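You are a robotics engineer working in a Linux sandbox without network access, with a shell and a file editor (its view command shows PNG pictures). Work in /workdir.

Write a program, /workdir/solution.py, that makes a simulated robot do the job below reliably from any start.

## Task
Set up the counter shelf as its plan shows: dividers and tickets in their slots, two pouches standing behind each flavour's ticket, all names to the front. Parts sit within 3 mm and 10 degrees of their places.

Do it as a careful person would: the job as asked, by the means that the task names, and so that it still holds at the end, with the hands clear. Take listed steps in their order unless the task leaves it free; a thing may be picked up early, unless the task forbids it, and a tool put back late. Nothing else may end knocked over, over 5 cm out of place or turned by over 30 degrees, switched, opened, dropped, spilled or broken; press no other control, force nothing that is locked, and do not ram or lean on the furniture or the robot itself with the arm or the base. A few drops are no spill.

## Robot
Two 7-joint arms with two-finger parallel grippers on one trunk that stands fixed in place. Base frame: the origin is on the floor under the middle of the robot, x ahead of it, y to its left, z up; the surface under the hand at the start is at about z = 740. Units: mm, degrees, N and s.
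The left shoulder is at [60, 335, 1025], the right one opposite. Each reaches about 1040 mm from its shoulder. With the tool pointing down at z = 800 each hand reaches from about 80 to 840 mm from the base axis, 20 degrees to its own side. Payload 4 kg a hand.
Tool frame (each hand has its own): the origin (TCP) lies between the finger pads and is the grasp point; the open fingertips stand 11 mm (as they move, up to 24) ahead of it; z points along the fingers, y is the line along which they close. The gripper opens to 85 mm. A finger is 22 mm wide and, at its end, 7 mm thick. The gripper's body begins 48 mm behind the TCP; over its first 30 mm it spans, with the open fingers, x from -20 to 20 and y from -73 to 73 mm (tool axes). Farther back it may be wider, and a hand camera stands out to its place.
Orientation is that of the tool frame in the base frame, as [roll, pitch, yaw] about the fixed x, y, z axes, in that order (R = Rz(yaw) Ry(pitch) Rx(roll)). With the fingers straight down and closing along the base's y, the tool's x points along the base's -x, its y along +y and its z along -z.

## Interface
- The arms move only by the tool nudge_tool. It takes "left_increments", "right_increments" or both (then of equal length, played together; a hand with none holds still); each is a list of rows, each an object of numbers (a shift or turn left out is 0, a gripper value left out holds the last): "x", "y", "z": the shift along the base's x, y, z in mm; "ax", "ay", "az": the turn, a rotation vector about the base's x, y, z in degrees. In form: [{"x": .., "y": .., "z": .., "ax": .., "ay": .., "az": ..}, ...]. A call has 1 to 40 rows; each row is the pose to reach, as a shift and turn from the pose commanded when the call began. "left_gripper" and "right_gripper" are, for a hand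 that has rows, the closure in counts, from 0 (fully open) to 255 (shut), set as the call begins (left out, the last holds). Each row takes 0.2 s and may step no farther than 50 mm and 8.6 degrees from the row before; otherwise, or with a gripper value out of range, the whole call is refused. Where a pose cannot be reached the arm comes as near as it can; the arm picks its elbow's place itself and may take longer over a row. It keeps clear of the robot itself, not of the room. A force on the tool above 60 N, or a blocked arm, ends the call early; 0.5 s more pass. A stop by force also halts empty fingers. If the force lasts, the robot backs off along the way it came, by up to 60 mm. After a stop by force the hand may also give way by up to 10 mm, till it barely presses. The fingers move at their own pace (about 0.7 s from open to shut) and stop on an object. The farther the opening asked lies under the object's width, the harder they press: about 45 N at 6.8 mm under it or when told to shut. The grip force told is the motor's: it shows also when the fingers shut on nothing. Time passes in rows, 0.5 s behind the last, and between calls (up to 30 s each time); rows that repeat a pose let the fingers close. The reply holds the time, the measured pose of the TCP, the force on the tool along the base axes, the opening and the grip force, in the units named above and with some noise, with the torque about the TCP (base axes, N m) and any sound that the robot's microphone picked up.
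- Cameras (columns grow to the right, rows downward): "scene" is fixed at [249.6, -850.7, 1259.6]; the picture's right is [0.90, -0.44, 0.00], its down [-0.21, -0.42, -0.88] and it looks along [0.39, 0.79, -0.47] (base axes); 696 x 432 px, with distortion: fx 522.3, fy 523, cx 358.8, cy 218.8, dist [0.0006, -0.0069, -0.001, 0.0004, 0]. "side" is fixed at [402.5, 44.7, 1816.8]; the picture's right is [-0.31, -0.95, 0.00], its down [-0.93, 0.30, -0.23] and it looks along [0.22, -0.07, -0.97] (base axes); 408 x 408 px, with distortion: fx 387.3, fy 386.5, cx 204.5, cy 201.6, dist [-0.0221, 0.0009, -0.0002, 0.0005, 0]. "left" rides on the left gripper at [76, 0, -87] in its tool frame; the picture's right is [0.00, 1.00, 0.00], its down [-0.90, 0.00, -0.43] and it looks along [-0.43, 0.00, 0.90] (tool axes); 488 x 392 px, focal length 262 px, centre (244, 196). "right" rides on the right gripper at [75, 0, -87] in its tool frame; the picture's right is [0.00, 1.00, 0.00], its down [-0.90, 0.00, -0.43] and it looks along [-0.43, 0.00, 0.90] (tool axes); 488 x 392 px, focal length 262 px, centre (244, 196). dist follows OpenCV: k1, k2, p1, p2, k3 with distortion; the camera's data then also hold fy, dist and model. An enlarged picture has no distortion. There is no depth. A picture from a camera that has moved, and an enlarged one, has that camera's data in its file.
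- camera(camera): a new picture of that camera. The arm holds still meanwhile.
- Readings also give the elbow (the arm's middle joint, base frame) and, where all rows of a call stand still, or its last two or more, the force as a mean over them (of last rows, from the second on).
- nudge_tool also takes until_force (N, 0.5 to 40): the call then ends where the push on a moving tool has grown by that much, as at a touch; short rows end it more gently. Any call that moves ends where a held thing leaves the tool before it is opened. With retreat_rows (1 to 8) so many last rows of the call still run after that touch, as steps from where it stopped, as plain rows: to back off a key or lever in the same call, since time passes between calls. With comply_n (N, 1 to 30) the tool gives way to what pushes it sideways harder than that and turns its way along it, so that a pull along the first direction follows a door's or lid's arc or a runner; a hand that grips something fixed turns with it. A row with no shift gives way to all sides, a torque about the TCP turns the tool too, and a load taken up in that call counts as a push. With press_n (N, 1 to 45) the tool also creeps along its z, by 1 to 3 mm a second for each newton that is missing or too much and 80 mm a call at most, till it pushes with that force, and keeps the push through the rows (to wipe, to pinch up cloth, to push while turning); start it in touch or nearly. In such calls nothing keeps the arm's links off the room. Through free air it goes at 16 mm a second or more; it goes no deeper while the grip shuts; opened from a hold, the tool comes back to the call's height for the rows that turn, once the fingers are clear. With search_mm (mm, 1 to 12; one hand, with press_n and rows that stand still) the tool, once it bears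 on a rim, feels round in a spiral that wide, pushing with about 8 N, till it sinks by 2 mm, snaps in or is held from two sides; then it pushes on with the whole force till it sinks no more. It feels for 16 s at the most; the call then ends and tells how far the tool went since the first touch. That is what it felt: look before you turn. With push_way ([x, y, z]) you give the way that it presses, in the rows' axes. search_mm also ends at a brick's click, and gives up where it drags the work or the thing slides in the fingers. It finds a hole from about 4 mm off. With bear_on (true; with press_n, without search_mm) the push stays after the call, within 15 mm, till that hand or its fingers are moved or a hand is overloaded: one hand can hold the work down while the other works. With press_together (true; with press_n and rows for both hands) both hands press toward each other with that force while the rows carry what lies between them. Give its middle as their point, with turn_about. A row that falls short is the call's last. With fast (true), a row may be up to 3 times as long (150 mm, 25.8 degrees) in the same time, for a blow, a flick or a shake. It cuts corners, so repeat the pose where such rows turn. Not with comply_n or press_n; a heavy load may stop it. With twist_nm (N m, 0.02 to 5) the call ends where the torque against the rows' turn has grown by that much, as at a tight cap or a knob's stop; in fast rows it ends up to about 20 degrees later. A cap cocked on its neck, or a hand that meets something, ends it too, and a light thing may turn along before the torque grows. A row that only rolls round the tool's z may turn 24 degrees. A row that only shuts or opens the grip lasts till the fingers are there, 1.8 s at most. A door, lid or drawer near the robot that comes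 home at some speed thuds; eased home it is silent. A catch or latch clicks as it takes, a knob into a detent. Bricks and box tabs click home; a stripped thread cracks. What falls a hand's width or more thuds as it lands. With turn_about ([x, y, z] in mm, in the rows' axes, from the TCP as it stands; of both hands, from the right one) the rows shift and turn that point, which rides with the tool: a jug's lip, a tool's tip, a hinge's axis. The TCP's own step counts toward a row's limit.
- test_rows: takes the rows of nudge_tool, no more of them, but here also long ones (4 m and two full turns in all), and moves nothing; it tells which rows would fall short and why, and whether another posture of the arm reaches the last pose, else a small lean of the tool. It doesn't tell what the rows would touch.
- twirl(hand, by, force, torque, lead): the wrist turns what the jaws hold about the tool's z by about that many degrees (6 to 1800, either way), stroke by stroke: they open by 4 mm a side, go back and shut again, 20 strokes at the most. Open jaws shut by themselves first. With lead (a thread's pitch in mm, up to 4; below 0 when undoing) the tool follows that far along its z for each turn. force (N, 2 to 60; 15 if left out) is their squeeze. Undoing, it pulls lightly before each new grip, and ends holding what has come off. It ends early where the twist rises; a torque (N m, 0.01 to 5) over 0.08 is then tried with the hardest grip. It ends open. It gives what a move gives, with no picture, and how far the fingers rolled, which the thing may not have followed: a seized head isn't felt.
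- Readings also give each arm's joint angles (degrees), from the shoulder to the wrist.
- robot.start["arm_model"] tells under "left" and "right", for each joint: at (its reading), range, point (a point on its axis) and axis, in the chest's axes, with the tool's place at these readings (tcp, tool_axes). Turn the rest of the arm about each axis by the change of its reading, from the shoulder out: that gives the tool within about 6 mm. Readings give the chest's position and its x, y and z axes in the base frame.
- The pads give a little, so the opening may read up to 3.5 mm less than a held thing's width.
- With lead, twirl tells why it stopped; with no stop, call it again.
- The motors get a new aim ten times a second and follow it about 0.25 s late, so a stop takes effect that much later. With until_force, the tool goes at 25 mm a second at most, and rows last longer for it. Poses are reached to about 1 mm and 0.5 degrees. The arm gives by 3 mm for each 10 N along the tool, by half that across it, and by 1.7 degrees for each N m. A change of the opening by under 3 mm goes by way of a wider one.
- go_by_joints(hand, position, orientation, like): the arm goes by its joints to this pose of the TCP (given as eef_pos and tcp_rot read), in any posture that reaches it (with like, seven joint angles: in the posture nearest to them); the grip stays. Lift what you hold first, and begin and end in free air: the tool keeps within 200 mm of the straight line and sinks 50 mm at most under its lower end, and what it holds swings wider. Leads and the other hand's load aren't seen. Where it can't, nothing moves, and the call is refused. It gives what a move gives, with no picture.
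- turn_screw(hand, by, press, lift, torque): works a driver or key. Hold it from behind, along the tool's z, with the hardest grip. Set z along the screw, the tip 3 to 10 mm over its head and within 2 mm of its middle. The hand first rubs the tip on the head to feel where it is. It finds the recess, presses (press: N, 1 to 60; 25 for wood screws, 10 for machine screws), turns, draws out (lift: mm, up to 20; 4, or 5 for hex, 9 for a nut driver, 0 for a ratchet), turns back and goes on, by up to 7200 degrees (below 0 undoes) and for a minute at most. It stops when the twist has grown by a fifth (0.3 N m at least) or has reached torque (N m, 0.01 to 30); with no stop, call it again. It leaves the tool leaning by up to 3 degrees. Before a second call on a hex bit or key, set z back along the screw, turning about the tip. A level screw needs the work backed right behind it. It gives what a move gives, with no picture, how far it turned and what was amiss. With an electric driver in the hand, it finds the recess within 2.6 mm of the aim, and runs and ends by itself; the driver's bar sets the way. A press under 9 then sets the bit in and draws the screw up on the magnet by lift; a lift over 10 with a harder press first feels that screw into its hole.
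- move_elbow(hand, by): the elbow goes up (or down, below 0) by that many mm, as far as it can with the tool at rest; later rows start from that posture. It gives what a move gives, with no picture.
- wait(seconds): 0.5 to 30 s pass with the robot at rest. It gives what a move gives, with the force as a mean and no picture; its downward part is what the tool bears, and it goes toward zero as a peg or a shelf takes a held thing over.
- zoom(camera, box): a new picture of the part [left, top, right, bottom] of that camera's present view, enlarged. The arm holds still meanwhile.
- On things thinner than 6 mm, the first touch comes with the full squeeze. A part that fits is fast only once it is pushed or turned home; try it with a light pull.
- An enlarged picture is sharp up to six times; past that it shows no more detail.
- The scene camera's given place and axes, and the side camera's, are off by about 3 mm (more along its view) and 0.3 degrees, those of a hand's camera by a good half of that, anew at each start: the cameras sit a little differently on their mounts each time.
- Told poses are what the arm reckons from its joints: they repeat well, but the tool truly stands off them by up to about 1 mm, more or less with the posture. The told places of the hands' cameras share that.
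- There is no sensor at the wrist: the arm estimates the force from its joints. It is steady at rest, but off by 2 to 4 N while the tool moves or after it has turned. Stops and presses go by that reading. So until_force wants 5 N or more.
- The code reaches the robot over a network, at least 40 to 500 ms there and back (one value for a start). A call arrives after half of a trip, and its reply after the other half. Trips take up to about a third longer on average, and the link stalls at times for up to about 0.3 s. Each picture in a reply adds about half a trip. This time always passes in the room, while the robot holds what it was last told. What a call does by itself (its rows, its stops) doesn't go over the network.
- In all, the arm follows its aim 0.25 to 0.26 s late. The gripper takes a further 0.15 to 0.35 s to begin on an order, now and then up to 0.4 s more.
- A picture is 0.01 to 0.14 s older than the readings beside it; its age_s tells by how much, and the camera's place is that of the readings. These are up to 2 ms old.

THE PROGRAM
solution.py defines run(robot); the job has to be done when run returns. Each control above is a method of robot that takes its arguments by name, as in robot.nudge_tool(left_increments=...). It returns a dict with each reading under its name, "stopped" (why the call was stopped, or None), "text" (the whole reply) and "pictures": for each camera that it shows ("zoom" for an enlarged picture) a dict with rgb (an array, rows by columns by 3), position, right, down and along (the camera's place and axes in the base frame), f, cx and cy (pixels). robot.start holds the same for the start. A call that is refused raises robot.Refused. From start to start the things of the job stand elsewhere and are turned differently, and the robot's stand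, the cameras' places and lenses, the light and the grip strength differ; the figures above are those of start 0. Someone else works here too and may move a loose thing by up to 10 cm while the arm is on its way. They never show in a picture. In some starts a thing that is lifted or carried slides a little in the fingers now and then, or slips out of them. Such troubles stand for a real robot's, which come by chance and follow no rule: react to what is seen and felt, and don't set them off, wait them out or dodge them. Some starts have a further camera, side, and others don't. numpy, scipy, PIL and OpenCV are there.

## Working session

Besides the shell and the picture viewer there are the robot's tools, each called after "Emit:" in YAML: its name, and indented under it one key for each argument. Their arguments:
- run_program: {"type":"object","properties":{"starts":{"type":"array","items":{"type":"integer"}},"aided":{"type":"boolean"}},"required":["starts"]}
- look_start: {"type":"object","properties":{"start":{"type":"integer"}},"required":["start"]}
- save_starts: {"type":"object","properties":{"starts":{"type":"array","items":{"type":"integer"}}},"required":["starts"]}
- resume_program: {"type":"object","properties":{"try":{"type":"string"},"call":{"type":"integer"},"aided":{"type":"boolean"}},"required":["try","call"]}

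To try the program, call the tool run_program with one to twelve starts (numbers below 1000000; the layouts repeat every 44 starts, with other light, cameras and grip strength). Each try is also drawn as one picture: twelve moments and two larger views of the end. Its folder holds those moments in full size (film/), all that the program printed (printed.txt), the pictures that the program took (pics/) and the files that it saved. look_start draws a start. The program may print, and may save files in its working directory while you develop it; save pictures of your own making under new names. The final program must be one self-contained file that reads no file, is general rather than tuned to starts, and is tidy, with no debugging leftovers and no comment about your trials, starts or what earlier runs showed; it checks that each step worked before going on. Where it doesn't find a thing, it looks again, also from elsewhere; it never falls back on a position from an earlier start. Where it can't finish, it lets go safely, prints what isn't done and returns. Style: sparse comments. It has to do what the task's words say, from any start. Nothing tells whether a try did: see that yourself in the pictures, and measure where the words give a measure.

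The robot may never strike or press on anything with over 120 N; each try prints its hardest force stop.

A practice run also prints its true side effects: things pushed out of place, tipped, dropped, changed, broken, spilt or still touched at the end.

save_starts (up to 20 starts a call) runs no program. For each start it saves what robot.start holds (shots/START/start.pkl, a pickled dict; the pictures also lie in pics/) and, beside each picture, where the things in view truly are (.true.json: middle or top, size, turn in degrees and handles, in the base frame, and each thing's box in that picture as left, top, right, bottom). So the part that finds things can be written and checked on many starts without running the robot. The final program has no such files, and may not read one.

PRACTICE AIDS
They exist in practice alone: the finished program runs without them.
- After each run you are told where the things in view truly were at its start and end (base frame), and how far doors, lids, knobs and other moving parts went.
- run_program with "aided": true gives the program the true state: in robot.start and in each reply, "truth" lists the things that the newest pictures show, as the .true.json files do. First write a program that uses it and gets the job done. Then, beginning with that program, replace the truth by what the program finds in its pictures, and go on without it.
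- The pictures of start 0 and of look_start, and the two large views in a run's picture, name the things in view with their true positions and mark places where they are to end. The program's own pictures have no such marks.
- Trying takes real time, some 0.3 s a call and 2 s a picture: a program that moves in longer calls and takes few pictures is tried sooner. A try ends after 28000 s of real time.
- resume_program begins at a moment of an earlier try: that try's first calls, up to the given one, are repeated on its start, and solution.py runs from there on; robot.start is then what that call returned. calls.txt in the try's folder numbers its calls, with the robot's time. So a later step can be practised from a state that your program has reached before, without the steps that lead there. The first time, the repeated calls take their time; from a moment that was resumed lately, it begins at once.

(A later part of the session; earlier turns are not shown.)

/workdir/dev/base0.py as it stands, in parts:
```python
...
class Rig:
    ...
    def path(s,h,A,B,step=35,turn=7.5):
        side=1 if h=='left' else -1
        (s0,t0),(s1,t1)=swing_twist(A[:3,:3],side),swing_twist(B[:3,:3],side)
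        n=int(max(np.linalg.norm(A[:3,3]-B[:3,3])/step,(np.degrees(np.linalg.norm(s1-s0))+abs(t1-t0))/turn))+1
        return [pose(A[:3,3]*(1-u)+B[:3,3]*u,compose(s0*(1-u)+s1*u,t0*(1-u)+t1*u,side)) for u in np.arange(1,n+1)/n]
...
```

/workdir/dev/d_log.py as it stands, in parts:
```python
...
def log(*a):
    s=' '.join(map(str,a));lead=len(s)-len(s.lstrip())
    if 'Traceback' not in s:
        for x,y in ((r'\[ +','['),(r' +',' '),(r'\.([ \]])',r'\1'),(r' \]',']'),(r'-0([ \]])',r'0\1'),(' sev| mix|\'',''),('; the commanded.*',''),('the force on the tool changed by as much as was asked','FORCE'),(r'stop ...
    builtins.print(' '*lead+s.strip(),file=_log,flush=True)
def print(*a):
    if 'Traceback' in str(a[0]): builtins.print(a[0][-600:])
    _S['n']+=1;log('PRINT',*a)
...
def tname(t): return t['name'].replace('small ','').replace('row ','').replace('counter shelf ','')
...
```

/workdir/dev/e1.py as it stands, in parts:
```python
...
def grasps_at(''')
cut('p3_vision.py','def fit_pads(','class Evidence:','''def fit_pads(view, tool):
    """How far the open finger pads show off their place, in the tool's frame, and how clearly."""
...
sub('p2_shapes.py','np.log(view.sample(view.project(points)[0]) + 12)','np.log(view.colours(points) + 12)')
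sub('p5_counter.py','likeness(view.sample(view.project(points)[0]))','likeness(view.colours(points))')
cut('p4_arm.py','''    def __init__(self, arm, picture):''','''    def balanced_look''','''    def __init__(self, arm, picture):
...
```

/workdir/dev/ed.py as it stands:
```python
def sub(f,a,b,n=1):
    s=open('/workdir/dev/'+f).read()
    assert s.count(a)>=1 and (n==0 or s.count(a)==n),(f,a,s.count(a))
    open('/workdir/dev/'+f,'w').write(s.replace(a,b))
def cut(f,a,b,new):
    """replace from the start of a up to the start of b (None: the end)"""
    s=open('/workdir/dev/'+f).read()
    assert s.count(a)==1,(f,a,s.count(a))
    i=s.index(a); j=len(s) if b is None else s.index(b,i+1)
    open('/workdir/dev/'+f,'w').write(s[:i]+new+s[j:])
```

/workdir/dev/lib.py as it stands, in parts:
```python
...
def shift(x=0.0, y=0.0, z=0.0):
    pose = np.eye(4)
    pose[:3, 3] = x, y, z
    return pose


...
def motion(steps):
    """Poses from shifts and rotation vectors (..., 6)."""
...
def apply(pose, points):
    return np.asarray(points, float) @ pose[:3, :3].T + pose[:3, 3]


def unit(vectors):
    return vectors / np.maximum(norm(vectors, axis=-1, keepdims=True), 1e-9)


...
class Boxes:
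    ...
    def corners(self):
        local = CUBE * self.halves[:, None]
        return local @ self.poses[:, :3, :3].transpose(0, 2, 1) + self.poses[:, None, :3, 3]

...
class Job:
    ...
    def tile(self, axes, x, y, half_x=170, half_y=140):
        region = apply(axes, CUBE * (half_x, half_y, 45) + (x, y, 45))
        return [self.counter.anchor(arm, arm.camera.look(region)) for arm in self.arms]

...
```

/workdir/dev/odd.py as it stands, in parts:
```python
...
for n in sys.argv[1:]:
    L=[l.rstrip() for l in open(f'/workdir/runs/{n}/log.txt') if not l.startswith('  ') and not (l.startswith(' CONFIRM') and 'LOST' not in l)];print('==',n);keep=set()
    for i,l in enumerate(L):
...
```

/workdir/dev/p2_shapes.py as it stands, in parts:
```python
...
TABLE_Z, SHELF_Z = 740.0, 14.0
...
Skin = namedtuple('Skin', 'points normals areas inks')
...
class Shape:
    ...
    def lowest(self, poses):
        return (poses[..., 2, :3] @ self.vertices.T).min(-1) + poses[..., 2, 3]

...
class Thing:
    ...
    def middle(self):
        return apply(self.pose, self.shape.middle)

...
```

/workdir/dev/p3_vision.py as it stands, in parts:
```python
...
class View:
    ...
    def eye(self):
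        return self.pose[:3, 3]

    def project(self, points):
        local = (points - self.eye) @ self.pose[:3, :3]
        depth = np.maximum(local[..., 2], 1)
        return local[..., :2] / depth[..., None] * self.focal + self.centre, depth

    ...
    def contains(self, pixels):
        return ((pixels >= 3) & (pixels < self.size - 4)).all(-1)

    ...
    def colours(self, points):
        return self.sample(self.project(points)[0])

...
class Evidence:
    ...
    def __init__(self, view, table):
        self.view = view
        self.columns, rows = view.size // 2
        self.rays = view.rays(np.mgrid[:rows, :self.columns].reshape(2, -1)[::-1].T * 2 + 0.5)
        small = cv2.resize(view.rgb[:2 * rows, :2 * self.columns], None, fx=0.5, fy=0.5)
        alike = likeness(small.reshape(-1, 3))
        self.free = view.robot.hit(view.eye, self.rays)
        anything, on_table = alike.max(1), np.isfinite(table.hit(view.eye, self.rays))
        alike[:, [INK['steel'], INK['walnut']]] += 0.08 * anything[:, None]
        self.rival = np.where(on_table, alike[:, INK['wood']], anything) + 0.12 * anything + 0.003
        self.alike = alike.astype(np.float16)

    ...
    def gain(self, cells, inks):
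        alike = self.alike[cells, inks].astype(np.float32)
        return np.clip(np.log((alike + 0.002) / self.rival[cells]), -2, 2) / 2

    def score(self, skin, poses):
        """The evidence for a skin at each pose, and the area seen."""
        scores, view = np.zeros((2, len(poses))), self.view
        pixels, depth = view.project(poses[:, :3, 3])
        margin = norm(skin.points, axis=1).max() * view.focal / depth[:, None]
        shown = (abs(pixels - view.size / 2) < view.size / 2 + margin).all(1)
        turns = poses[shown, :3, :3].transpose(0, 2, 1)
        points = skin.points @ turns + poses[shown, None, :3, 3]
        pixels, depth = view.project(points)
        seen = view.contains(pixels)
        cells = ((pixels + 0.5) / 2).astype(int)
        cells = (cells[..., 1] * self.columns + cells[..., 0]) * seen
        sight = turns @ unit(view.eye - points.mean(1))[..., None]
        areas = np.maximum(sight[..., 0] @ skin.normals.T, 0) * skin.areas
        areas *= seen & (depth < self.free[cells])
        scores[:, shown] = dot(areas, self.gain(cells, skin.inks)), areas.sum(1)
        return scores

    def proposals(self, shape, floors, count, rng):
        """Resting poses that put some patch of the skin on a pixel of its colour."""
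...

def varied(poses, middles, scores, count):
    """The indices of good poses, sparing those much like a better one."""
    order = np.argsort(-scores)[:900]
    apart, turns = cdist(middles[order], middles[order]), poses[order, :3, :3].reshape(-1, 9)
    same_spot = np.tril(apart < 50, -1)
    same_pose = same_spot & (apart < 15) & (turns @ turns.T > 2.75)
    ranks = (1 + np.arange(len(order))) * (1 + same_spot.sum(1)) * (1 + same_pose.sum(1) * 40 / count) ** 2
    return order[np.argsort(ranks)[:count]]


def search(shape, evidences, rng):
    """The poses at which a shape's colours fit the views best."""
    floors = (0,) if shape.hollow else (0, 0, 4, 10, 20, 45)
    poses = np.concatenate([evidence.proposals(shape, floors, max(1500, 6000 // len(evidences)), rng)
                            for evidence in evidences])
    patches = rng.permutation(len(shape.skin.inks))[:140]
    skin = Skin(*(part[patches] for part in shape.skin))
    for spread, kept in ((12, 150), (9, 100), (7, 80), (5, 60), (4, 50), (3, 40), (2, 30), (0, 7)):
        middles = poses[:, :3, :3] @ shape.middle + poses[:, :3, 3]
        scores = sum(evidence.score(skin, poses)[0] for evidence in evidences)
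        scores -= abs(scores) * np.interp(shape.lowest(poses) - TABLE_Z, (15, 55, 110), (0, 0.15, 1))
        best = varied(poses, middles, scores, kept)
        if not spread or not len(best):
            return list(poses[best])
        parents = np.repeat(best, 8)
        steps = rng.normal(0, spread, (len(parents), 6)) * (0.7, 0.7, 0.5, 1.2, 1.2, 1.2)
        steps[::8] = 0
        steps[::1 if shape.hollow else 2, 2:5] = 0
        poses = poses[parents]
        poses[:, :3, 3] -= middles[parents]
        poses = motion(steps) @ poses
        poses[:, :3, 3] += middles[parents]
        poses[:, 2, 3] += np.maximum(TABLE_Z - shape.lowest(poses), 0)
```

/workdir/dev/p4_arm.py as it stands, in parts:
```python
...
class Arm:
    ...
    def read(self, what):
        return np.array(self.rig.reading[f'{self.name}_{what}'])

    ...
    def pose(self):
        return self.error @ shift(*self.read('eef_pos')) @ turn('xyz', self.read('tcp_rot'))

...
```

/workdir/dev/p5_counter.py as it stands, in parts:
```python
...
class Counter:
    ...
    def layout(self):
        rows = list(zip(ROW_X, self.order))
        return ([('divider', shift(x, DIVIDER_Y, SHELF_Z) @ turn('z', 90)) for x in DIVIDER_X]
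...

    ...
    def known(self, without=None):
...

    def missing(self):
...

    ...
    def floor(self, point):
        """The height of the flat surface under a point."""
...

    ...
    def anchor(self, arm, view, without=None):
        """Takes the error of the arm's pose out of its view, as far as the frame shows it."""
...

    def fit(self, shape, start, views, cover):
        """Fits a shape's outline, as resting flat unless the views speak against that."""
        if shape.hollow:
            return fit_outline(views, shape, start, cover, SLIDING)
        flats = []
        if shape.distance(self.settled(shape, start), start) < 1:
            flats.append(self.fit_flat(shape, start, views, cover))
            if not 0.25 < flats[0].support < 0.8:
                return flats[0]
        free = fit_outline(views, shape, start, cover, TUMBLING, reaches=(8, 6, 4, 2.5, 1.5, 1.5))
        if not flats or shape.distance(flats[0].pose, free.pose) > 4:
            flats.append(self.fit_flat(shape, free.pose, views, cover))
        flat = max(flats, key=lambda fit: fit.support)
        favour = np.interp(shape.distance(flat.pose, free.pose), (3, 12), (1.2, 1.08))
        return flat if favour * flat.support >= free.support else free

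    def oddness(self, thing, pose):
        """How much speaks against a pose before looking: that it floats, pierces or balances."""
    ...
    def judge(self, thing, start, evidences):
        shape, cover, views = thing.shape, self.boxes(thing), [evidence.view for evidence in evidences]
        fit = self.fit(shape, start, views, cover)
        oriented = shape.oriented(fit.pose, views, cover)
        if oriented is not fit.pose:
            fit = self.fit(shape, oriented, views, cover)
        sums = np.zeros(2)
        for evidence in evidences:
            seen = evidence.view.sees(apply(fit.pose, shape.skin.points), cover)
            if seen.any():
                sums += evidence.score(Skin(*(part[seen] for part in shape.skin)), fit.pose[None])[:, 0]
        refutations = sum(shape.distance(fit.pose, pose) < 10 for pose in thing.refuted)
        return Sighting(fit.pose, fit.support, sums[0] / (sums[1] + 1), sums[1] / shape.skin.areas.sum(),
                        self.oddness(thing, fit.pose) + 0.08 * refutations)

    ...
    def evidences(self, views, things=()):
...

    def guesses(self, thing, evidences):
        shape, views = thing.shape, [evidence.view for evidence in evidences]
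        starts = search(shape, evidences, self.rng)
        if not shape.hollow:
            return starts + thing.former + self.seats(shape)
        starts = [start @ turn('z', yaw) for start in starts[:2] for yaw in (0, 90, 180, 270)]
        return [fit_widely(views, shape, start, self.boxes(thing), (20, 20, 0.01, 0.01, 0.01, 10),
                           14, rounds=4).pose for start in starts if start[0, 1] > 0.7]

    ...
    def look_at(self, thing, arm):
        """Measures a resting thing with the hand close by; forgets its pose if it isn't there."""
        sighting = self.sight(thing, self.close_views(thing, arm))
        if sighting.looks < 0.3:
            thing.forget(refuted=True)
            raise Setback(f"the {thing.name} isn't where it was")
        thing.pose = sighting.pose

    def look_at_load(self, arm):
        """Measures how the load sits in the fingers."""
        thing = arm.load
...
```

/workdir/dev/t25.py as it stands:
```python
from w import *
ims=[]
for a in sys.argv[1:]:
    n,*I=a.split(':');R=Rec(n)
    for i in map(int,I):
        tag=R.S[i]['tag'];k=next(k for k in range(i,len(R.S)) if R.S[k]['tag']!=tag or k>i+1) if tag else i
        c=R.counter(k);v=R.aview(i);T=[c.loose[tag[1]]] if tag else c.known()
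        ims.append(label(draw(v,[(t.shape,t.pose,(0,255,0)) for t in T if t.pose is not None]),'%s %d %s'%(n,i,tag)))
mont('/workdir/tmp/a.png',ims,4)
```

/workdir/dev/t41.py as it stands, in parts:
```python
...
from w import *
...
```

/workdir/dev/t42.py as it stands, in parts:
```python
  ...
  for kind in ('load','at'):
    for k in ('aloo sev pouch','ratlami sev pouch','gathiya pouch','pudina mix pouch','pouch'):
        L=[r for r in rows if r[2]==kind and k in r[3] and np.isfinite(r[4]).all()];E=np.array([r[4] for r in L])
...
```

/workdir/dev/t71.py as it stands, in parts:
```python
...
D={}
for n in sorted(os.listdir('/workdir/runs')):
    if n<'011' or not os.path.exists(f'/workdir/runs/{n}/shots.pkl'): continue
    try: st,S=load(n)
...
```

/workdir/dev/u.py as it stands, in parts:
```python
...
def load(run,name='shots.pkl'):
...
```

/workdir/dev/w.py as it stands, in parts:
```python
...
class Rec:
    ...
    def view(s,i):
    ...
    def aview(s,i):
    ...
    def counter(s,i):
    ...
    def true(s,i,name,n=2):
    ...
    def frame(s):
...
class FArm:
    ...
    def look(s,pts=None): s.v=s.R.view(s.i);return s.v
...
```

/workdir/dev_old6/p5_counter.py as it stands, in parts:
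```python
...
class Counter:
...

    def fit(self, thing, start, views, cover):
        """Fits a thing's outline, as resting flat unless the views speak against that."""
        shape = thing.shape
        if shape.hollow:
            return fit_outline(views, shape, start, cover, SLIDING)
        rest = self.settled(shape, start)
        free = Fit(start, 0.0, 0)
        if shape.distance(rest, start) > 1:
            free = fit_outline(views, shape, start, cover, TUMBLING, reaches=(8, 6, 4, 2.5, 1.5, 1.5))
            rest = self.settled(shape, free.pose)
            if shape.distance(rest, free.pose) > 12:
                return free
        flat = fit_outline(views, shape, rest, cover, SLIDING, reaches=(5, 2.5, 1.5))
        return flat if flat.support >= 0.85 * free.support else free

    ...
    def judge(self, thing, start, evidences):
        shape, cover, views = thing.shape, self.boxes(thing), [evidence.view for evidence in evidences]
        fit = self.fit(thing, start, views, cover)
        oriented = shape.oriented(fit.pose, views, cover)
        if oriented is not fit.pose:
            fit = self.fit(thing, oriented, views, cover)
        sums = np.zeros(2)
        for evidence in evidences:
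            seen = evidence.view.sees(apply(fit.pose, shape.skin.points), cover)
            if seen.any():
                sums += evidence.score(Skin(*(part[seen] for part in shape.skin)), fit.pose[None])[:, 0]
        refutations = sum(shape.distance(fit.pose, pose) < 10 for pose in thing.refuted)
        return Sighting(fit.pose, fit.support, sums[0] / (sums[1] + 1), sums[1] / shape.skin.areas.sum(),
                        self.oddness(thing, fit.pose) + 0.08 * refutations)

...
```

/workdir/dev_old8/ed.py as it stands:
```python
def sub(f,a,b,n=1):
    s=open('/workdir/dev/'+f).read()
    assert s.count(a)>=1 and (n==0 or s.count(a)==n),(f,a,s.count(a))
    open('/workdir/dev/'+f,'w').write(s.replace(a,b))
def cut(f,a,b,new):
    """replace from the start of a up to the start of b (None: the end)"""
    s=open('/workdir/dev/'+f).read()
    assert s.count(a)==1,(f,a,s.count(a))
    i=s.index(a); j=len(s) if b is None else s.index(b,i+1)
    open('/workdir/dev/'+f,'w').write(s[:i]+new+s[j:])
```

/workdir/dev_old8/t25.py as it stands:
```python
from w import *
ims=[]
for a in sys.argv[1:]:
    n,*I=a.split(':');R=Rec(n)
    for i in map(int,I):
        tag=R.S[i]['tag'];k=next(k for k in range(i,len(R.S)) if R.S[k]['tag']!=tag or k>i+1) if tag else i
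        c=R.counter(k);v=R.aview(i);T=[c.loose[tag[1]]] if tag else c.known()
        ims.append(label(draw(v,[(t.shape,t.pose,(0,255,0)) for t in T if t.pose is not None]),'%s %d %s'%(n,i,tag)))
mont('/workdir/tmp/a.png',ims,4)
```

```bash
cd /workdir/dev; export OMP_NUM_THREADS=1 OPENBLAS_NUM_THREADS=1; sed -i "s/for k in ('aloo sev pouch',/for k in ('divider','ticket','aloo sev pouch',/" t42.py; (OLD=1 python3 t41.py old1 "ONLYP=0" 019_start22 019_start26; OLD=1 python3 t41.py old2 "ONLYP=0" 019_start10 019_start25 ) & sleep 3; python3 t41.py new1 "ONLYP=0" 019_start22 019_start26;  python3 t41.py new2 "ONLYP=0" 019_start10 019_start25; wait; python3 t42.py old new | cut -c1-170; python3 t25.py 019_start18:228:229:234:235:266:267:270:271
```

```text
== old
load divider 12 [ 0.23 -0.23 -0.3 ] [0.7  0.45 0.47] anch [1. 1.] []
load ticket 30 [0.22 0.04 0.56] [2.37 1.   1.58] anch [1. 1.] [('22', 106), ('22', 110), ('22', 114), ('22', 118), ('22', 122), ('22', 126), ('26', 106), ('26', 108), ('2
load aloo se 9 [ 0.85  0.06 -0.48] [1.07 0.39 0.35] anch [1. 1.] [('22', 170), ('25', 118)]
load ratlami 8 [-0.15  0.63 -0.33] [0.65 0.25 0.58] anch [1. 1.] []
load gathiya 8 [ 0.37  0.18 -0.22] [0.5  0.4  0.35] anch [1. 1.] []
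load pudina  8 [ 0.13  0.97 -0.12] [0.86 0.69 0.55] anch [1. 1.] []
load pouch 33 [ 0.32  0.45 -0.29] [0.89 0.59 0.49] anch [1. 1.] 
at divider 12 [ 0.28 -0.57 -0.  ] [0.33 0.49 0.  ] anch [1. 1.] []
at ticket 17 [ 0.53 -0.07  0.  ] [1.08 0.45 0.  ] anch [1. 1.] [('10', 118)]
at aloo se 10 [ 0.56 -0.3   0.25] [0.47 0.41 0.  ] anch [1. 1.] []
at ratlami 8 [-0.49  0.2  -0.75] [0.57 0.39 0.  ] anch [1. 1.] []
at gathiya 8 [0.64 0.06 0.25] [0.27 0.29 0.  ] anch [1. 1.] []
at pudina  8 [0.51 0.17 0.25] [0.72 0.38 0.  ] anch [1. 1.] [('10', 206)]
at pouch 34 [0.32 0.01 0.01] [0.7  0.43 0.42] anch [1. 1.] 
== new
load divider 12 [ 0.12 -0.05 -0.02] [0.4  0.5  0.31] anch [1. 1.] []
load ticket 30 [-0.11  0.14  0.59] [1.57 0.37 1.08] anch [1. 1.] [('22', 110), ('26', 108), ('26', 110), ('26', 112), ('26', 114)]
load aloo se 9 [ 0.35 -0.16 -0.4 ] [0.32 0.36 0.33] anch [1. 1.] []
load ratlami 8 [-0.13  0.71 -0.3 ] [0.59 0.29 0.57] anch [1. 1.] []
load gathiya 8 [ 0.22  0.21 -0.11] [0.31 0.36 0.31] anch [1. 1.] []
load pudina  8 [ 0.18  1.08 -0.07] [0.43 0.51 0.43] anch [1. 1.] []
load pouch 33 [ 0.16  0.44 -0.22] [0.46 0.62 0.44] anch [1. 1.] 
at divider 12 [ 0.28 -0.57 -0.  ] [0.34 0.49 0.  ] anch [1. 1.] []
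at ticket 17 [ 0.14 -0.15  0.1 ] [0.72 0.37 0.41] anch [1. 1.] []
at aloo se 10 [ 0.44 -0.36  0.25] [0.4  0.38 0.  ] anch [1. 1.] []
at ratlami 8 [-0.45  0.19 -0.75] [0.55 0.44 0.  ] anch [1. 1.] []
at gathiya 8 [0.63 0.04 0.25] [0.27 0.27 0.  ] anch [1. 1.] []
at pudina  8 [0.5  0.18 0.25] [0.68 0.38 0.  ] anch [1. 1.] []
at pouch 34 [ 0.29 -0.01  0.01] [0.64 0.44 0.42] anch [1. 1.] 
```

View /workdir/tmp/a.png

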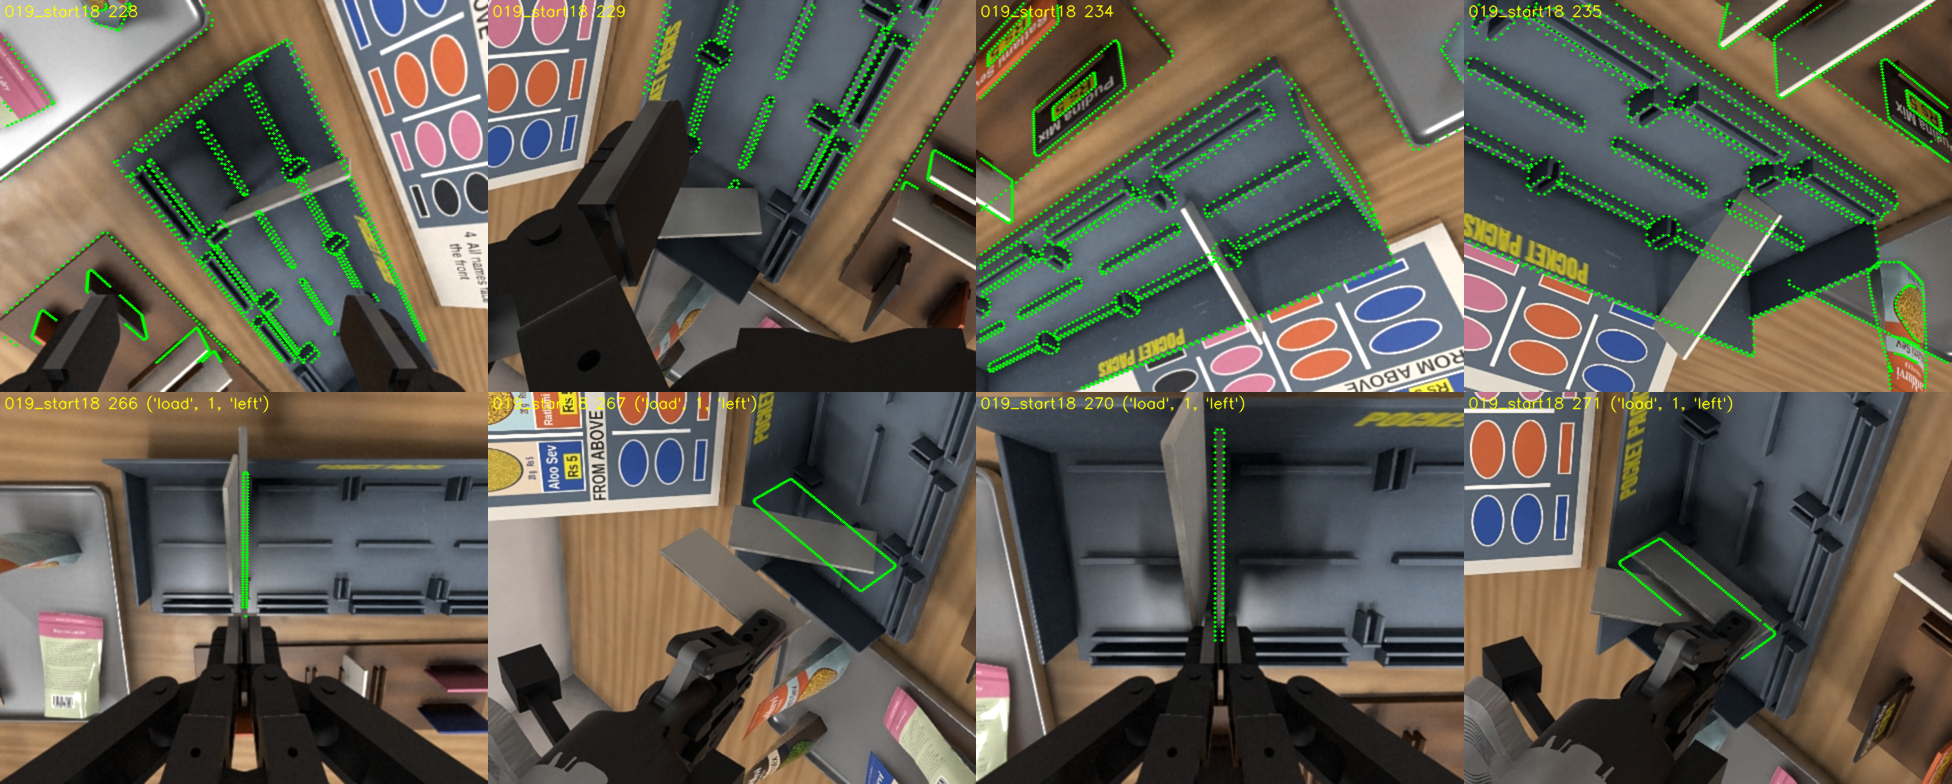

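```bash
cd /workdir/dev; export OMP_NUM_THREADS=1 OPENBLAS_NUM_THREADS=1; cat > t79.py <<'EOF'
# search debug: RUN a b name
from w import *
R=Rec(sys.argv[1]);a,b=int(sys.argv[2]),int(sys.argv[3]);c=R.counter(b)
def av(k): a=FArm(R,k);return c.anchor(a,a.look())
V=[av(k) for k in range(a,b) if R.S[k]['f']>263][:24]
t=[t for t in c.missing() if sys.argv[4] in t.name][0];sh=t.shape;ev=c.evidences(V,c.known())
F=R.frame();T={tuple(x['centre']):x for x in R.true(a,t.name,b-a)}.values()
T=[x for x in T if all(norm(k.middle()-x['centre'])>8 for k in c.known())][0];print('true',apply(inv(F),T['centre']),T['yaw'],T['tilt'])
def sc(p): return sum(e.score(sh.skin,p[None])[:,0] for e in ev).round()
def pr(p): s=c.judge(t,p,ev);print(' ',apply(inv(F)@p,sh.middle).round(),p[2,:3],sc(p),'->',apply(inv(F)@s.pose,sh.middle).round(),s.pose[2,:3],sc(s.pose),np.array(s[1:]),'%.2f'%s.promise)
for k in range(2):
    t0=time.time();P=search(sh,ev,c.rng);print('search',round(time.time()-t0,1))
    for p in P: pr(p)
rng=np.random.default_rng(0);P=np.tile(np.eye(4),(3000,1,1));P[:,:3,:3]=Rotation.random(3000,random_state=1).as_matrix();P[:,:3,3]=T['centre']-P[:,:3,:3]@sh.middle
s=sum(e.score(sh.skin,P)[0] for e in ev);print('near truth')
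for k in np.argsort(-s)[:3]: pr(P[k])
EOF
python3 t79.py 019_start18 226 264 divider > /workdir/tmp/o1.txt & sleep 2; python3 t79.py 019_start24 276 314 "ratlami sev pouch"; wait; cat /workdir/tmp/o1.txt
```

```text
true [-121.  -42.   51.] -90.0 62
search 4.1
  [-118.    0.   23.] [ 0.13  0.94 -0.31] [ 9676. 25992.] -> [-121.   -2.   33.] [ 0.05  0.95 -0.32] [ 9624. 28107.] [0.52 0.35 1.82 0.92] -0.22
  [-154.  241.   91.] [-0.13 -0.22  0.97] [-6.  6.] -> [-150.  244.   52.] [-0. -0.  1.] [0. 0.] [0.23 0.   0.   0.1 ] -0.87
  [  5. 306.  35.] [ 0.06 -0.98  0.17] [0. 0.] -> [  6. 308.  12.] [ 0.   -0.99 -0.14] [0. 0.] [0.19 0.   0.   0.1 ] -0.91
  [-916. -506.   27.] [-0.02 -0.86 -0.51] [0. 0.] -> [-916. -506.   12.] [ 0.   -0.99 -0.14] [-736.  736.] [ 0.   -1.    0.05  0.4 ] -1.12
  [ 228. -652.   43.] [-0.08  0.8   0.59] [0. 0.] -> [ 228. -652.   13.] [-0.    0.99 -0.14] [0. 0.] [0.  0.  0.  0.4] -1.40
  [-90. 229.  40.] [ 0.41 -0.76 -0.5 ] [0. 0.] -> [-89. 225.  12.] [ 0.   -0.99 -0.14] [0. 0.] [0.22 0.   0.   0.1 ] -0.88
  [158. 259.  17.] [ 0.34 -0.94 -0.08] [0. 0.] -> [157. 260.  12.] [ 0.   -0.99 -0.14] [0. 0.] [0.08 0.   0.   0.1 ] -1.02
search 4.4
  [-123.    2.   25.] [ 0.06  0.91 -0.41] [11835. 25332.] -> [-122.    6.   30.] [ 0.01  0.94 -0.34] [ 9760. 26610.] [0.55 0.41 1.68 1.1 ] -0.34
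  [131. 352.  53.] [0.18 0.68 0.71] [0. 0.] -> [131. 349.  52.] [-0.  0.  1.] [0. 0.] [0.15 0.   0.   0.1 ] -0.95
  [ 23. 248.  37.] [ 0.08 -0.78 -0.62] [0. 0.] -> [ 25. 244.  12.] [-0.   -0.99 -0.14] [0. 0.] [0.21 0.   0.   0.1 ] -0.89
  [176. 317.  26.] [-0.28 -0.96  0.  ] [0. 0.] -> [176. 316.  25.] [-0.28 -0.96  0.01] [0. 0.] [0.09 0.   0.   0.2 ] -1.11
  [ 92. 223.  37.] [-0.64 -0.71  0.29] [0. 0.] -> [ 90. 225.  37.] [-0.61 -0.75  0.26] [0. 0.] [0.19 0.   0.   0.21] -1.02
  [-71. 392.  61.] [ 0.21 -0.97  0.1 ] [0. 0.] -> [-71. 396.  12.] [ 0.   -0.99 -0.14] [0. 0.] [0.21 0.   0.   0.1 ] -0.89
  [ 745. -151.   44.] [ 0.01 -0.99  0.14] [0. 0.] -> [ 745. -151.   12.] [ 0.   -0.99 -0.14] [-2294.  2469.] [ 0.03 -0.93  0.16  0.1 ] -0.37
near truth
  [-121.  -42.   51.] [-0.19  0.91  0.38] [15777. 37697.] -> [-120.  -42.   51.] [0.01 0.89 0.46] [21168. 34994.] [0.76 0.61 2.27 0.2 ] 0.87
  [-121.  -42.   51.] [-0.18  0.84  0.5 ] [13733. 32934.] -> [-120.  -42.   51.] [0.01 0.89 0.46] [21214. 34977.] [0.77 0.61 2.27 0.2 ] 0.87
  [-121.  -42.   51.] [-0.03  0.81  0.58] [13052. 30895.] -> [-120.  -42.   51.] [0.01 0.89 0.46] [21118. 34982.] [0.76 0.6  2.27 0.2 ] 0.87
true [-100.   15.   60.] -95.0 40
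search 3.8
  [-371. -336.   34.] [-0.52  0.83 -0.22] [3001. 6268.] -> [-368. -334.    1.] [ 0.  1. -0.] [-1520. 12159.] [ 0.05 -0.13  1.49  0.1 ] -0.10
  [-381. -301.   93.] [ 0.77 -0.6  -0.19] [2303. 5812.] -> [-385. -303.   51.] [ 1.  0. -0.] [-3022.  4549.] [ 0.09 -0.66  0.56  0.2 ] -0.16
  [-334. -200.   25.] [-0.14  0.08 -0.99] [ 277. 2371.] -> [-334. -197.   25.] [-0.14  0.16 -0.98] [  18. 1445.] [0.8  0.01 0.18 0.4 ] 0.17
  [-362. -416.   67.] [-0.99  0.12 -0.01] [  85. 1970.] -> [-362. -415.   66.] [-1.    0.1  -0.01] [  44. 1954.] [0.06 0.02 0.24 0.5 ] -0.63
  [-32.  55.   5.] [ 0.06  1.   -0.03] [-100.  760.] -> [-31.  55.  15.] [-0.  1.  0.] [-17423.  20189.] [ 0.12 -0.86  1.9   1.  ] -0.93
  [ 296. -206.   18.] [-0.  0. -1.] [ -51. 3186.] -> [ 305. -202.   18.] [ 0. -0. -1.] [ -84. 3397.] [ 0.63 -0.02  0.41  0.2 ] 0.36
  [ 236. -360.   46.] [-0.32 -0.09 -0.94] [  33. 1894.] -> [ 236. -359.   18.] [ 0. -0. -1.] [-733. 2139.] [ 0.02 -0.34  0.26  0.2 ] -0.41
search 3.6
  [-378. -327.   45.] [0.35 0.82 0.46] [2405. 6441.] -> [-378. -328.    2.] [0. 1. 0.] [-1579. 11730.] [ 0.05 -0.14  1.44  0.1 ] -0.10
  [-386. -309.  100.] [-0.77  0.59  0.25] [1917. 5132.] -> [-384. -309.   51.] [-1.  0. -0.] [-1713.  3373.] [ 0.07 -0.51  0.41  0.2 ] -0.25
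  [-341. -283.   28.] [0.06 0.37 0.93] [ 878. 4543.] -> [-341. -284.   18.] [-0. -0.  1.] [-2091.  3777.] [ 0.03 -0.55  0.46  0.2 ] -0.25
  [-427. -399.   28.] [-0.21  0.39  0.9 ] [ 380. 1798.] -> [-427. -401.   18.] [ 0. -0.  1.] [-824. 1877.] [ 0.03 -0.44  0.23  0.2 ] -0.42
  [-267. -119.    2.] [0. 1. 0.] [ 335. 1497.] -> [-267. -120.    5.] [0. 1. 0.] [-492. 1742.] [0.18 0.21 0.1  0.35] -0.36
  [-376. -359.   38.] [-0.44  0.87 -0.22] [2613. 4556.] -> [-372. -359.    1.] [-0.  1.  0.] [-1001.  9509.] [ 0.04 -0.11  1.16  0.1 ] -0.11
  [-276. -196.   20.] [0.01 0.17 0.99] [ 442. 2546.] -> [-280. -195.   20.] [0.   0.16 0.99] [ 108. 2094.] [0.75 0.05 0.24 0.36] 0.21
near truth
  [-100.   15.   60.] [-0.58  0.13  0.81] [ 2089. 22632.] -> [-100.   15.   61.] [-0.64  0.1   0.76] [ 3667. 23392.] [0.91 0.16 2.86 0.2 ] 0.78
  [-100.   15.   60.] [-0.53  0.23  0.82] [ 1829. 21264.] -> [-100.   15.   61.] [-0.64  0.1   0.76] [ 3673. 23387.] [0.91 0.16 2.86 0.2 ] 0.78
  [-100.   15.   60.] [ 0.7  -0.13  0.7 ] [ 1816. 23114.] -> [-100.   15.   61.] [ 0.64 -0.1   0.76] [ 3672. 23393.] [0.91 0.16 2.86 0.2 ] 0.78
```

```bash
cd /workdir/dev; export OMP_NUM_THREADS=1 OPENBLAS_NUM_THREADS=1; cat > t80.py <<'EOF'
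# collect search cases: things that are tilted / displaced at a searching survey
from w import *
import re,os,pickle
os.makedirs('/workdir/tmp/cases',exist_ok=True)
for n in sorted(os.listdir('/workdir/runs')):
    if n<'012' or not os.path.exists(f'/workdir/runs/{n}/shots.pkl'): continue
    L=[(int(a),int(b)) for a,b in re.findall(r'SURVEY (\d+)-(\d+)',open(f'/workdir/runs/{n}/log.txt').read())][1:]
    L=[x for x in L if x[1]-x[0]>=26]
    if not L: continue
    try: R=Rec(n)
    except Exception as e: print(n,e);continue
    F=R.frame();seen=[np.array(t['centre']) for p in R.S[:30] for t in p['truth']]
    for a,b in L:
        if b>=len(R.S): continue
        c=R.counter(b);T={tuple(t['centre']):t for p in R.S[a:a+26] for t in p['truth'] if tname(t) in c.shapes}
        for t in T.values():
            m=np.array(t['centre'])
            if min(norm(m-s) for s in seen)<8 or any(norm(apply(F@q,c.shapes[k].middle)-m)<5 for k,q in c.layout()) or t['tilt']<3: continue
            seen.append(m);same=[k for k in c.loose if k.name==tname(t)];k=min(same,key=lambda k:40 if k.pose is None else norm(k.middle()-m))
            S=[p for p in R.S[a:a+26] if p['f']>263]
            pickle.dump((S+[R.S[b]],c.loose.index(k),t),open('/workdir/tmp/cases/%s_%d_%d.pkl'%(n,a,c.loose.index(k)),'wb'))
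            print(n,a,k.name,apply(inv(F),m).round(),t['tilt'],'missed' if k.pose is None else '%.0f'%norm(k.middle()-m))
EOF
python3 t80.py | cut -c1-80
```

```text
012_start0 166 aloo sev pouch [-133. -244.   13.] 94 2
012_start0 254 aloo sev pouch [  31. -276.   11.] 98 4
012_start0 254 aloo sev pouch [ 148. -410.   11.] 99 1
012_start1 382 ratlami sev pouch [ 173. -145.   21.] 90 missed
012_start1 454 ratlami sev pouch [-176. -347.   11.] 98 missed
012_start1 594 ratlami sev pouch [-265. -346.   11.] 98 missed
012_start2 480 ratlami sev pouch [-247. -416.   11.] 98 2
012_start3 112 ratlami sev ticket [ -96. -161.   14.] 105 1
012_start3 210 ratlami sev ticket [-173. -346.    1.] 90 1
012_start3 244 ratlami sev ticket [-183. -357.    1.] 90 1
014_start11 166 ratlami sev pouch [ 236. -119.   18.] 95 2
015_start11 308 aloo sev pouch [-161. -234.   11.] 99 1
015_start11 386 gathiya pouch [-257. -129.   14.] 100 3
015_start12 106 pudina mix ticket [-79. -84.   7.] 107 1
015_start12 272 gathiya pouch [ -71. -213.   19.] 83 2
015_start13 272 gathiya pouch [ -75. -278.   12.] 97 2
015_start14 112 divider [-72.  -5.  41.] 4 150
015_start14 154 divider [-32. -58.  27.] 90 1
015_start14 154 divider [-58.  -4.  25.] 88 34
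015_start14 196 divider [ -31. -153.   58.] 90 1
015_start14 276 divider [   5. -154.   58.] 90 3
015_start14 740 divider [ -41. -154.   59.] 90 missed
015_start15 46 divider [ 4. 18. 61.] 41 missed
015_start15 88 divider [20. 17. 42.] 90 12
015_start15 88 divider [ 8. 17. 46.] 89 2
015_start15 160 divider [-182. -350.    1.] 90 1
015_start15 306 divider [  26. -153.   58.] 90 0
015_start15 306 divider [ -46. -152.   58.] 90 2
015_start15 632 divider [  -0. -154.   59.] 90 missed
015_start16 130 ratlami sev pouch [-275.  -44.   18.] 94 2
015_start16 160 ratlami sev pouch [ -57. -304.   11.] 98 1
015_start16 226 gathiya pouch [56. 39. 62.] 59 missed
015_start16 292 ratlami sev pouch [-286.  -31.   15.] 98 2
015_start16 292 gathiya pouch [33. 10. 59.] 47 2
015_start16 292 gathiya pouch [52. 47. 65.] 60 missed
015_start16 424 gathiya pouch [54. 27. 46.] 75 missed
015_start16 594 pudina mix pouch [ -45. -147.   45.] 63 missed
015_start16 736 aloo sev pouch [ 233. -359.   11.] 98 missed
015_start16 924 ratlami sev pouch [-262. -349.   11.] 98 missed
015_start17 140 aloo sev pouch [ 289. -243.   11.] 99 2
015_start17 236 gathiya pouch [202. -73.  25.] 79 1
015_start17 302 pudina mix pouch [-293.  -62.   16.] 97 missed
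015_start17 344 pudina mix pouch [ 352. -217.   16.] 87 1
015_start17 474 aloo sev pouch [-125. -250.   14.] 92 2
015_start17 662 pudina mix pouch [-298.  -37.   15.] 97 2
015_start20 34 divider [  -0. -111.   29.] 10 2
015_start20 214 pudina mix ticket [-34. -76.  13.] 49 1
015_start21 134 aloo sev pouch [365. 136.  11.] 98 3
015_start21 164 aloo sev pouch [-378. -134.   15.] 98 1
015_start21 260 gathiya pouch [  76. -332.   10.] 100 1
015_start21 314 pudina mix pouch [ -43. -396.   11.] 97 2
015_start21 404 ratlami sev pouch [  60. -224.   19.] 85 1
015_start21 506 pudina mix pouch [ 14. -94.  18.] 96 2
019_start18 34 divider [-97.  15.  60.] 40 missed
019_start18 120 divider [   8. -107.   29.] 4 1
019_start18 302 divider [-115.   17.   42.] 90 1
019_start18 602 ratlami sev pouch [  35. -303.   11.] 98 2
019_start19 138 aloo sev pouch [ 195. -349.   11.] 99 1
019_start19 252 aloo sev pouch [ 189. -287.   11.] 98 1
019_start19 318 ratlami sev pouch [ -87. -290.   11.] 98 2
019_start23 96 divider [ -0. -89.  37.] 13 2
019_start23 96 divider [  22. -142.   16.] 68 1
019_start23 140 divider [  26. -164.   16.] 67 2
019_start23 140 gathiya ticket [ 119. -145.   26.] 14 2
019_start23 172 divider [  29. -180.   16.] 68 2
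019_start23 172 gathiya ticket [ 123. -163.   26.] 14 2
019_start23 204 divider [  33. -205.   16.] 67 2
019_start23 204 gathiya ticket [ 128. -191.   26.] 14 2
019_start23 294 aloo sev ticket [  65. -189.   34.] 17 2
019_start23 384 ratlami sev ticket [-57. -88.   1.] 90 1
019_start23 506 ratlami sev ticket [ 152. -338.    1.] 90 3
019_start23 620 pudina mix pouch [  37. -369.   11.] 97 2
019_start24 234 aloo sev pouch [147.  41.  63.] 42 2
019_start24 276 ratlami sev pouch [-121.  -42.   51.] 62 missed
019_start24 330 ratlami sev pouch [  78. -248.   14.] 91 3
```

```bash
cd /workdir/dev; export OMP_NUM_THREADS=1 OPENBLAS_NUM_THREADS=1; cat > t81.py <<'EOF'
# search benchmark: part variants [filter]
from w import *
import os,pickle
def votes(self,points,inks):
    pixels,depth=self.view.project(points);seen=np.nonzero(self.view.contains(pixels))[0];out=np.zeros(len(points))
    cells=((pixels[seen]+.5)/2).astype(int)@(1,self.columns)
    out[seen]=(self.gain(cells[:,None],inks).max(1)+BI)*(depth[seen]<self.free[cells]);return out
def tumbled(shape,evidences,count,rng):
    points=rng.uniform((250,-600,740),(950,600,840),(200000,3));inks=np.unique(shape.skin.inks)
    v=sum(votes(e,points,inks) for e in evidences);best=np.argsort(-v)[:500];points,v=points[best],np.maximum(v[best],.01)**2
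    weights=(cdist(points,points)<np.ptp(shape.vertices,axis=0).max()*.6)*v;mass=weights.sum(1)
    middles=rng.choice(weights@points/mass[:,None],count,p=v/v.sum())
    poses=motion(np.c_[rng.normal(middles,5),Rotation.random(count,random_state=rng).as_rotvec(degrees=True)])@shift(*-shape.middle)
    return poses[shape.lowest(poses)>TABLE_Z-5]
def search2(shape,evidences,rng,bias=0,tum=0):
    floors = (0,) if shape.hollow else (0, 0, 4, 10, 20, 45)
    poses = np.concatenate([evidence.proposals(shape, floors, max(1500, 6000 // len(evidences)), rng) for evidence in evidences]+([tumbled(shape,evidences,tum,rng)] if tum else []))
    patches = rng.permutation(len(shape.skin.inks))[:140]
    skin = Skin(*(part[patches] for part in shape.skin))
    for spread, kept in ((12, 150), (9, 100), (7, 80), (5, 60), (4, 50), (3, 40), (2, 30), (0, 7)):
        middles = poses[:, :3, :3] @ shape.middle + poses[:, :3, 3]
        scores = (1,bias*(0.15+spread/30))@sum(evidence.score(skin, poses) for evidence in evidences)
        scores -= abs(scores) * np.interp(shape.lowest(poses) - TABLE_Z, (15, 55, 110), (0, 0.15, 1))
        best = varied(poses, middles, scores, kept)
        if not spread or not len(best):
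            return list(poses[best])
        parents = np.repeat(best, 8)
        steps = rng.normal(0, spread, (len(parents), 6)) * (0.7, 0.7, 0.5, 1.2, 1.2, 1.2)
        steps[::8] = 0
        steps[::1 if shape.hollow else 2, 2:5] = 0
        poses = poses[parents]
        poses[:, :3, 3] -= middles[parents]
        poses = motion(steps) @ poses
        poses[:, :3, 3] += middles[parents]
        poses[:, 2, 3] += np.maximum(TABLE_Z - shape.lowest(poses), 0)
BI=.3
VAR={'A':lambda *a:search(*a),'B':lambda *a:search2(*a,1),'C':lambda *a:search2(*a,1,6000),'D':lambda *a:search2(*a,0,6000)}
names=[]
for n in sorted(os.listdir('/workdir/tmp/cases')):
    if len(sys.argv)>3 and not any(a in n for a in sys.argv[3:]): continue
    names.append(n)
for n in names[int(sys.argv[1])::2]:
    S,k,T=pickle.load(open('/workdir/tmp/cases/'+n,'rb'))
    if len(sys.argv)<4 and T['centre'][2]<740+(22 if 'pouch' in T['name'] else 5): continue
    R=Rec.__new__(Rec);R.S=S;c=R.counter(len(S)-1);t=c.loose[k];t.pose=None;t.refuted=[]
    ev=c.evidences([R.aview(i) for i in range(len(S)-1)],c.known());out=[]
    for v in sys.argv[2]:
        t0=time.time();J=[c.judge(t,p,ev) for p in VAR[v](t.shape,ev,c.rng)];ok=[norm(apply(s.pose,t.shape.middle)-T['centre'])<6 for s in J]
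        out.append('%s %5.2f/%5.2f'%(v,max([s.promise for s,o in zip(J,ok) if o],default=-1),max([s.promise for s,o in zip(J,ok) if not o],default=-1)))
    print(n[:-4].ljust(19),t.name[-6:],*out,flush=True)
EOF
timeout 570 python3 t81.py 0 ABC > /workdir/tmp/o0.txt 2>&1 & sleep 2; timeout 570 python3 t81.py 1 ABC > /workdir/tmp/o1.txt 2>&1; wait; cat /workdir/tmp/o[01].txt
```

```text
015_start14_112_2   ivider A -1.00/ 1.13 B -1.00/ 1.13 C -1.00/ 1.23
015_start14_154_2   ivider A  1.10/-1.00 B  1.10/-1.00 C  1.10/-1.00
015_start14_276_1   ivider A -1.00/ 0.66 B -1.00/ 0.75 C -1.00/ 0.71
015_start15_306_2   ivider A  0.58/ 0.30 B  0.58/-0.03 C  0.59/-1.00
015_start15_632_1   ivider A -1.00/ 1.02 B -1.00/ 1.02 C -1.00/ 1.04
015_start16_226_9    pouch A -1.00/-0.53 B  0.64/-0.49 C  0.64/-0.66
015_start16_292_13   pouch A -1.00/-0.69 B -1.00/-0.87 C  0.29/-0.98
015_start16_424_9    pouch A  0.86/-1.06 B  0.86/-0.57 C  0.86/-0.63
015_start20_214_6   ticket A  0.52/ 0.26 B  0.63/ 0.21 C  0.65/ 0.09
019_start18_120_1   ivider A  1.04/ 0.27 B  1.04/-1.00 C  1.04/-1.00
019_start18_34_0    ivider A -1.00/ 0.17 B  0.78/ 0.31 C  0.79/ 0.33
019_start23_140_5   ticket A  1.28/-0.84 B  1.28/ 0.04 C  1.28/-0.68
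019_start23_172_5   ticket A  1.18/-0.24 B  1.28/-0.34 C  1.28/-0.38
019_start23_204_5   ticket A  1.25/-0.89 B  1.26/ 0.10 C  1.17/-0.25
019_start23_96_2    ivider A  0.64/ 0.55 B  0.64/-1.00 C  0.64/-1.00
019_start24_276_12   pouch A -1.00/-0.58 B  0.87/-0.40 C  0.87/ 0.05
012_start3_112_4    ticket A  1.00/-0.89 B  1.01/-1.00 C  1.01/-1.00
015_start12_106_6   ticket A  0.81/-0.06 B  0.77/-0.23 C  0.81/-0.09
015_start14_154_0   ivider A  1.15/ 0.67 B  1.15/ 0.25 C  1.15/ 1.10
015_start14_196_0   ivider A  0.69/-0.12 B  0.69/-0.09 C  0.69/-1.00
015_start14_740_1   ivider A  1.32/ 0.45 B  1.32/ 0.59 C  1.32/-1.00
015_start15_306_1   ivider A  0.58/-0.10 B  0.58/-0.37 C  0.58/-1.00
015_start15_46_1    ivider A -1.00/ 0.12 B -1.00/ 0.06 C  0.71/ 0.44
015_start15_88_1    ivider A  0.93/ 0.19 B  0.93/ 0.72 C  0.93/ 0.15
015_start16_292_9    pouch A -1.00/-0.72 B  0.81/-0.85 C  0.81/-0.69
015_start16_594_10   pouch A  0.65/ 0.68 B  0.65/ 0.68 C  0.65/ 0.25
015_start17_236_9    pouch A  1.06/-0.88 B  1.06/ 0.15 C  1.06/ 0.18
015_start20_34_2    ivider A  0.95/-0.11 B  0.95/ 0.30 C  0.95/-1.00
019_start18_302_2   ivider A  1.04/ 0.22 B  1.04/ 0.04 C  1.04/-1.00
019_start23_140_0   ivider A  1.20/ 0.29 B  1.20/-1.00 C  1.20/-1.00
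019_start23_172_0   ivider A  1.20/ 0.35 B  1.20/-1.00 C  1.20/-1.00
019_start23_204_0   ivider A  1.22/ 0.49 B  1.22/-1.00 C  1.22/-1.00
019_start23_294_3   ticket A  1.03/ 0.23 B  1.03/ 0.24 C  1.03/ 0.05
019_start23_96_0    ivider A  0.93/ 0.38 B  1.17/-1.00 C  1.17/-1.00
019_start24_234_11   pouch A  0.95/-0.02 B  0.95/-0.10 C  0.95/-0.86
```

```bash
cd /workdir/dev; export OMP_NUM_THREADS=1 OPENBLAS_NUM_THREADS=1; cat > e2.py <<'EOF'
from ed import *
sub('p3_vision.py','''        self.view = view
        self.columns''','''        self.view, self.table = view, table
        self.columns''')
sub('p3_vision.py','''    def score(self, skin, poses):''','''    def cells(self, points):
        """The cells on which points fall, and whether they are in sight there."""
        pixels, depth = self.view.project(points)
        inside = self.view.contains(pixels)
        column, row = np.moveaxis(((pixels + 0.5) / 2).astype(int), -1, 0)
        cells = (row * self.columns + column) * inside
        return cells, inside & (depth < self.free[cells])

    def votes(self, points, inks):
        cells, seen = self.cells(points)
        votes = np.zeros(len(points))
        votes[seen] = self.gain(cells[seen, None], inks).max(1) + 0.3
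        return votes

    def score(self, skin, poses):''')
cut('p3_vision.py','''        pixels, depth = view.project(points)
        seen = view.contains(pixels)
        cells''','''        scores[:, shown] =''','''        cells, seen = self.cells(points)
        sight = turns @ unit(view.eye - points.mean(1))[..., None]
        areas = np.maximum(sight[..., 0] @ skin.normals.T, 0) * skin.areas * seen
''')
sub('p3_vision.py','''def varied(''','''def tumbled(shape, evidences, count, rng):
    """Poses turned any way, round the points above the table where most views show the shape's colours."""
    (x0, y0, _), *_, (x1, y1, _) = evidences[0].table.corners()[0]
    points = rng.uniform((x0, y0, TABLE_Z), (x1, y1, TABLE_Z + 100), (250000, 3))
    votes = sum(evidence.votes(points, np.unique(shape.skin.inks)) for evidence in evidences)
    best = np.argsort(-votes)[:500]
    points, weights = points[best], np.maximum(votes[best], 0.01) ** 2
    nearby = weights * (cdist(points, points) < 0.6 * np.ptp(shape.vertices, axis=0).max())
    middles = rng.choice(nearby @ points / nearby.sum(1)[:, None], count, p=weights / weights.sum())
    spins = Rotation.from_quat(rng.normal(size=(count, 4))).as_rotvec(degrees=True)
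    poses = motion(np.c_[rng.normal(middles, 5), spins]) @ shift(*-shape.middle)
    return poses[shape.lowest(poses) > TABLE_Z - 5]


def varied(''')
sub('p3_vision.py','''    patches = rng.permutation''','''    if not shape.hollow:
        poses = np.r_[poses, tumbled(shape, evidences, 250 * len(evidences), rng)]
    patches = rng.permutation''')
sub('p3_vision.py','''        scores = sum(evidence.score(skin, poses)[0] for evidence in evidences)
''','''        scores, areas = sum(evidence.score(skin, poses) for evidence in evidences)
        # A rough pose on the thing has to beat one that is out of sight.
        scores += areas * (0.15 + spread / 30)
''')
sub('p5_counter.py','''    def fit(self, shape, start, views, cover):
        """Fits a shape's outline, as resting flat unless the views speak against that."""
''','''    def fit(self, thing, start, views, cover):
        """Fits a thing's outline, as resting flat unless the views or its neighbours speak against that."""
        shape = thing.shape
''')
sub('p5_counter.py','''        return flat if favour * flat.support >= free.support else free''','''        objection = max(self.oddness(thing, flat.pose) - self.oddness(thing, free.pose), 0)
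        return flat if favour * flat.support - objection >= free.support else free''')
sub('p5_counter.py','self.fit(shape,','self.fit(thing,',2)
sub('p5_counter.py','''isn't where it was")
        thing.pose = sighting.pose''','''isn't where it was")
        thing.pose = sighting.pose
        sunk = self.floor(thing.middle()) - thing.shape.lowest(thing.pose)
        if 0 < sunk < 5:
            thing.pose = shift(z=sunk) @ thing.pose''')
EOF
python3 e2.py; timeout 570 python3 t81.py 0 A _start > /workdir/tmp/o0.txt 2>&1 & sleep 2; timeout 570 python3 t81.py 1 A _start > /workdir/tmp/o1.txt 2>&1; wait; cat /workdir/tmp/o[01].txt | wc -l;  cat /workdir/tmp/o[01].txt | tr '/' ' ' | awk '$4<0.7 || $5>0.55'
```

```text
74
012_start1_454_8     pouch A -1.00  0.89
015_start14_112_2   ivider A -1.00  1.23
015_start14_276_1   ivider A -1.00  0.71
015_start15_306_2   ivider A  0.59 -1.00
015_start15_632_1   ivider A -1.00  1.02
015_start16_226_9    pouch A  0.64 -0.64
015_start16_292_13   pouch A  0.29 -0.86
015_start17_302_14   pouch A  0.30 -0.11
015_start20_214_6   ticket A  0.66  0.24
019_start23_620_14   pouch A  0.67 -0.01
019_start23_96_2    ivider A  0.64 -1.00
015_start14_196_0   ivider A  0.69 -1.00
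015_start15_306_1   ivider A  0.58 -1.00
015_start16_594_10   pouch A  0.65  0.07
015_start21_314_10   pouch A  0.67 -0.13
019_start24_330_8    pouch A  1.10  0.85
```

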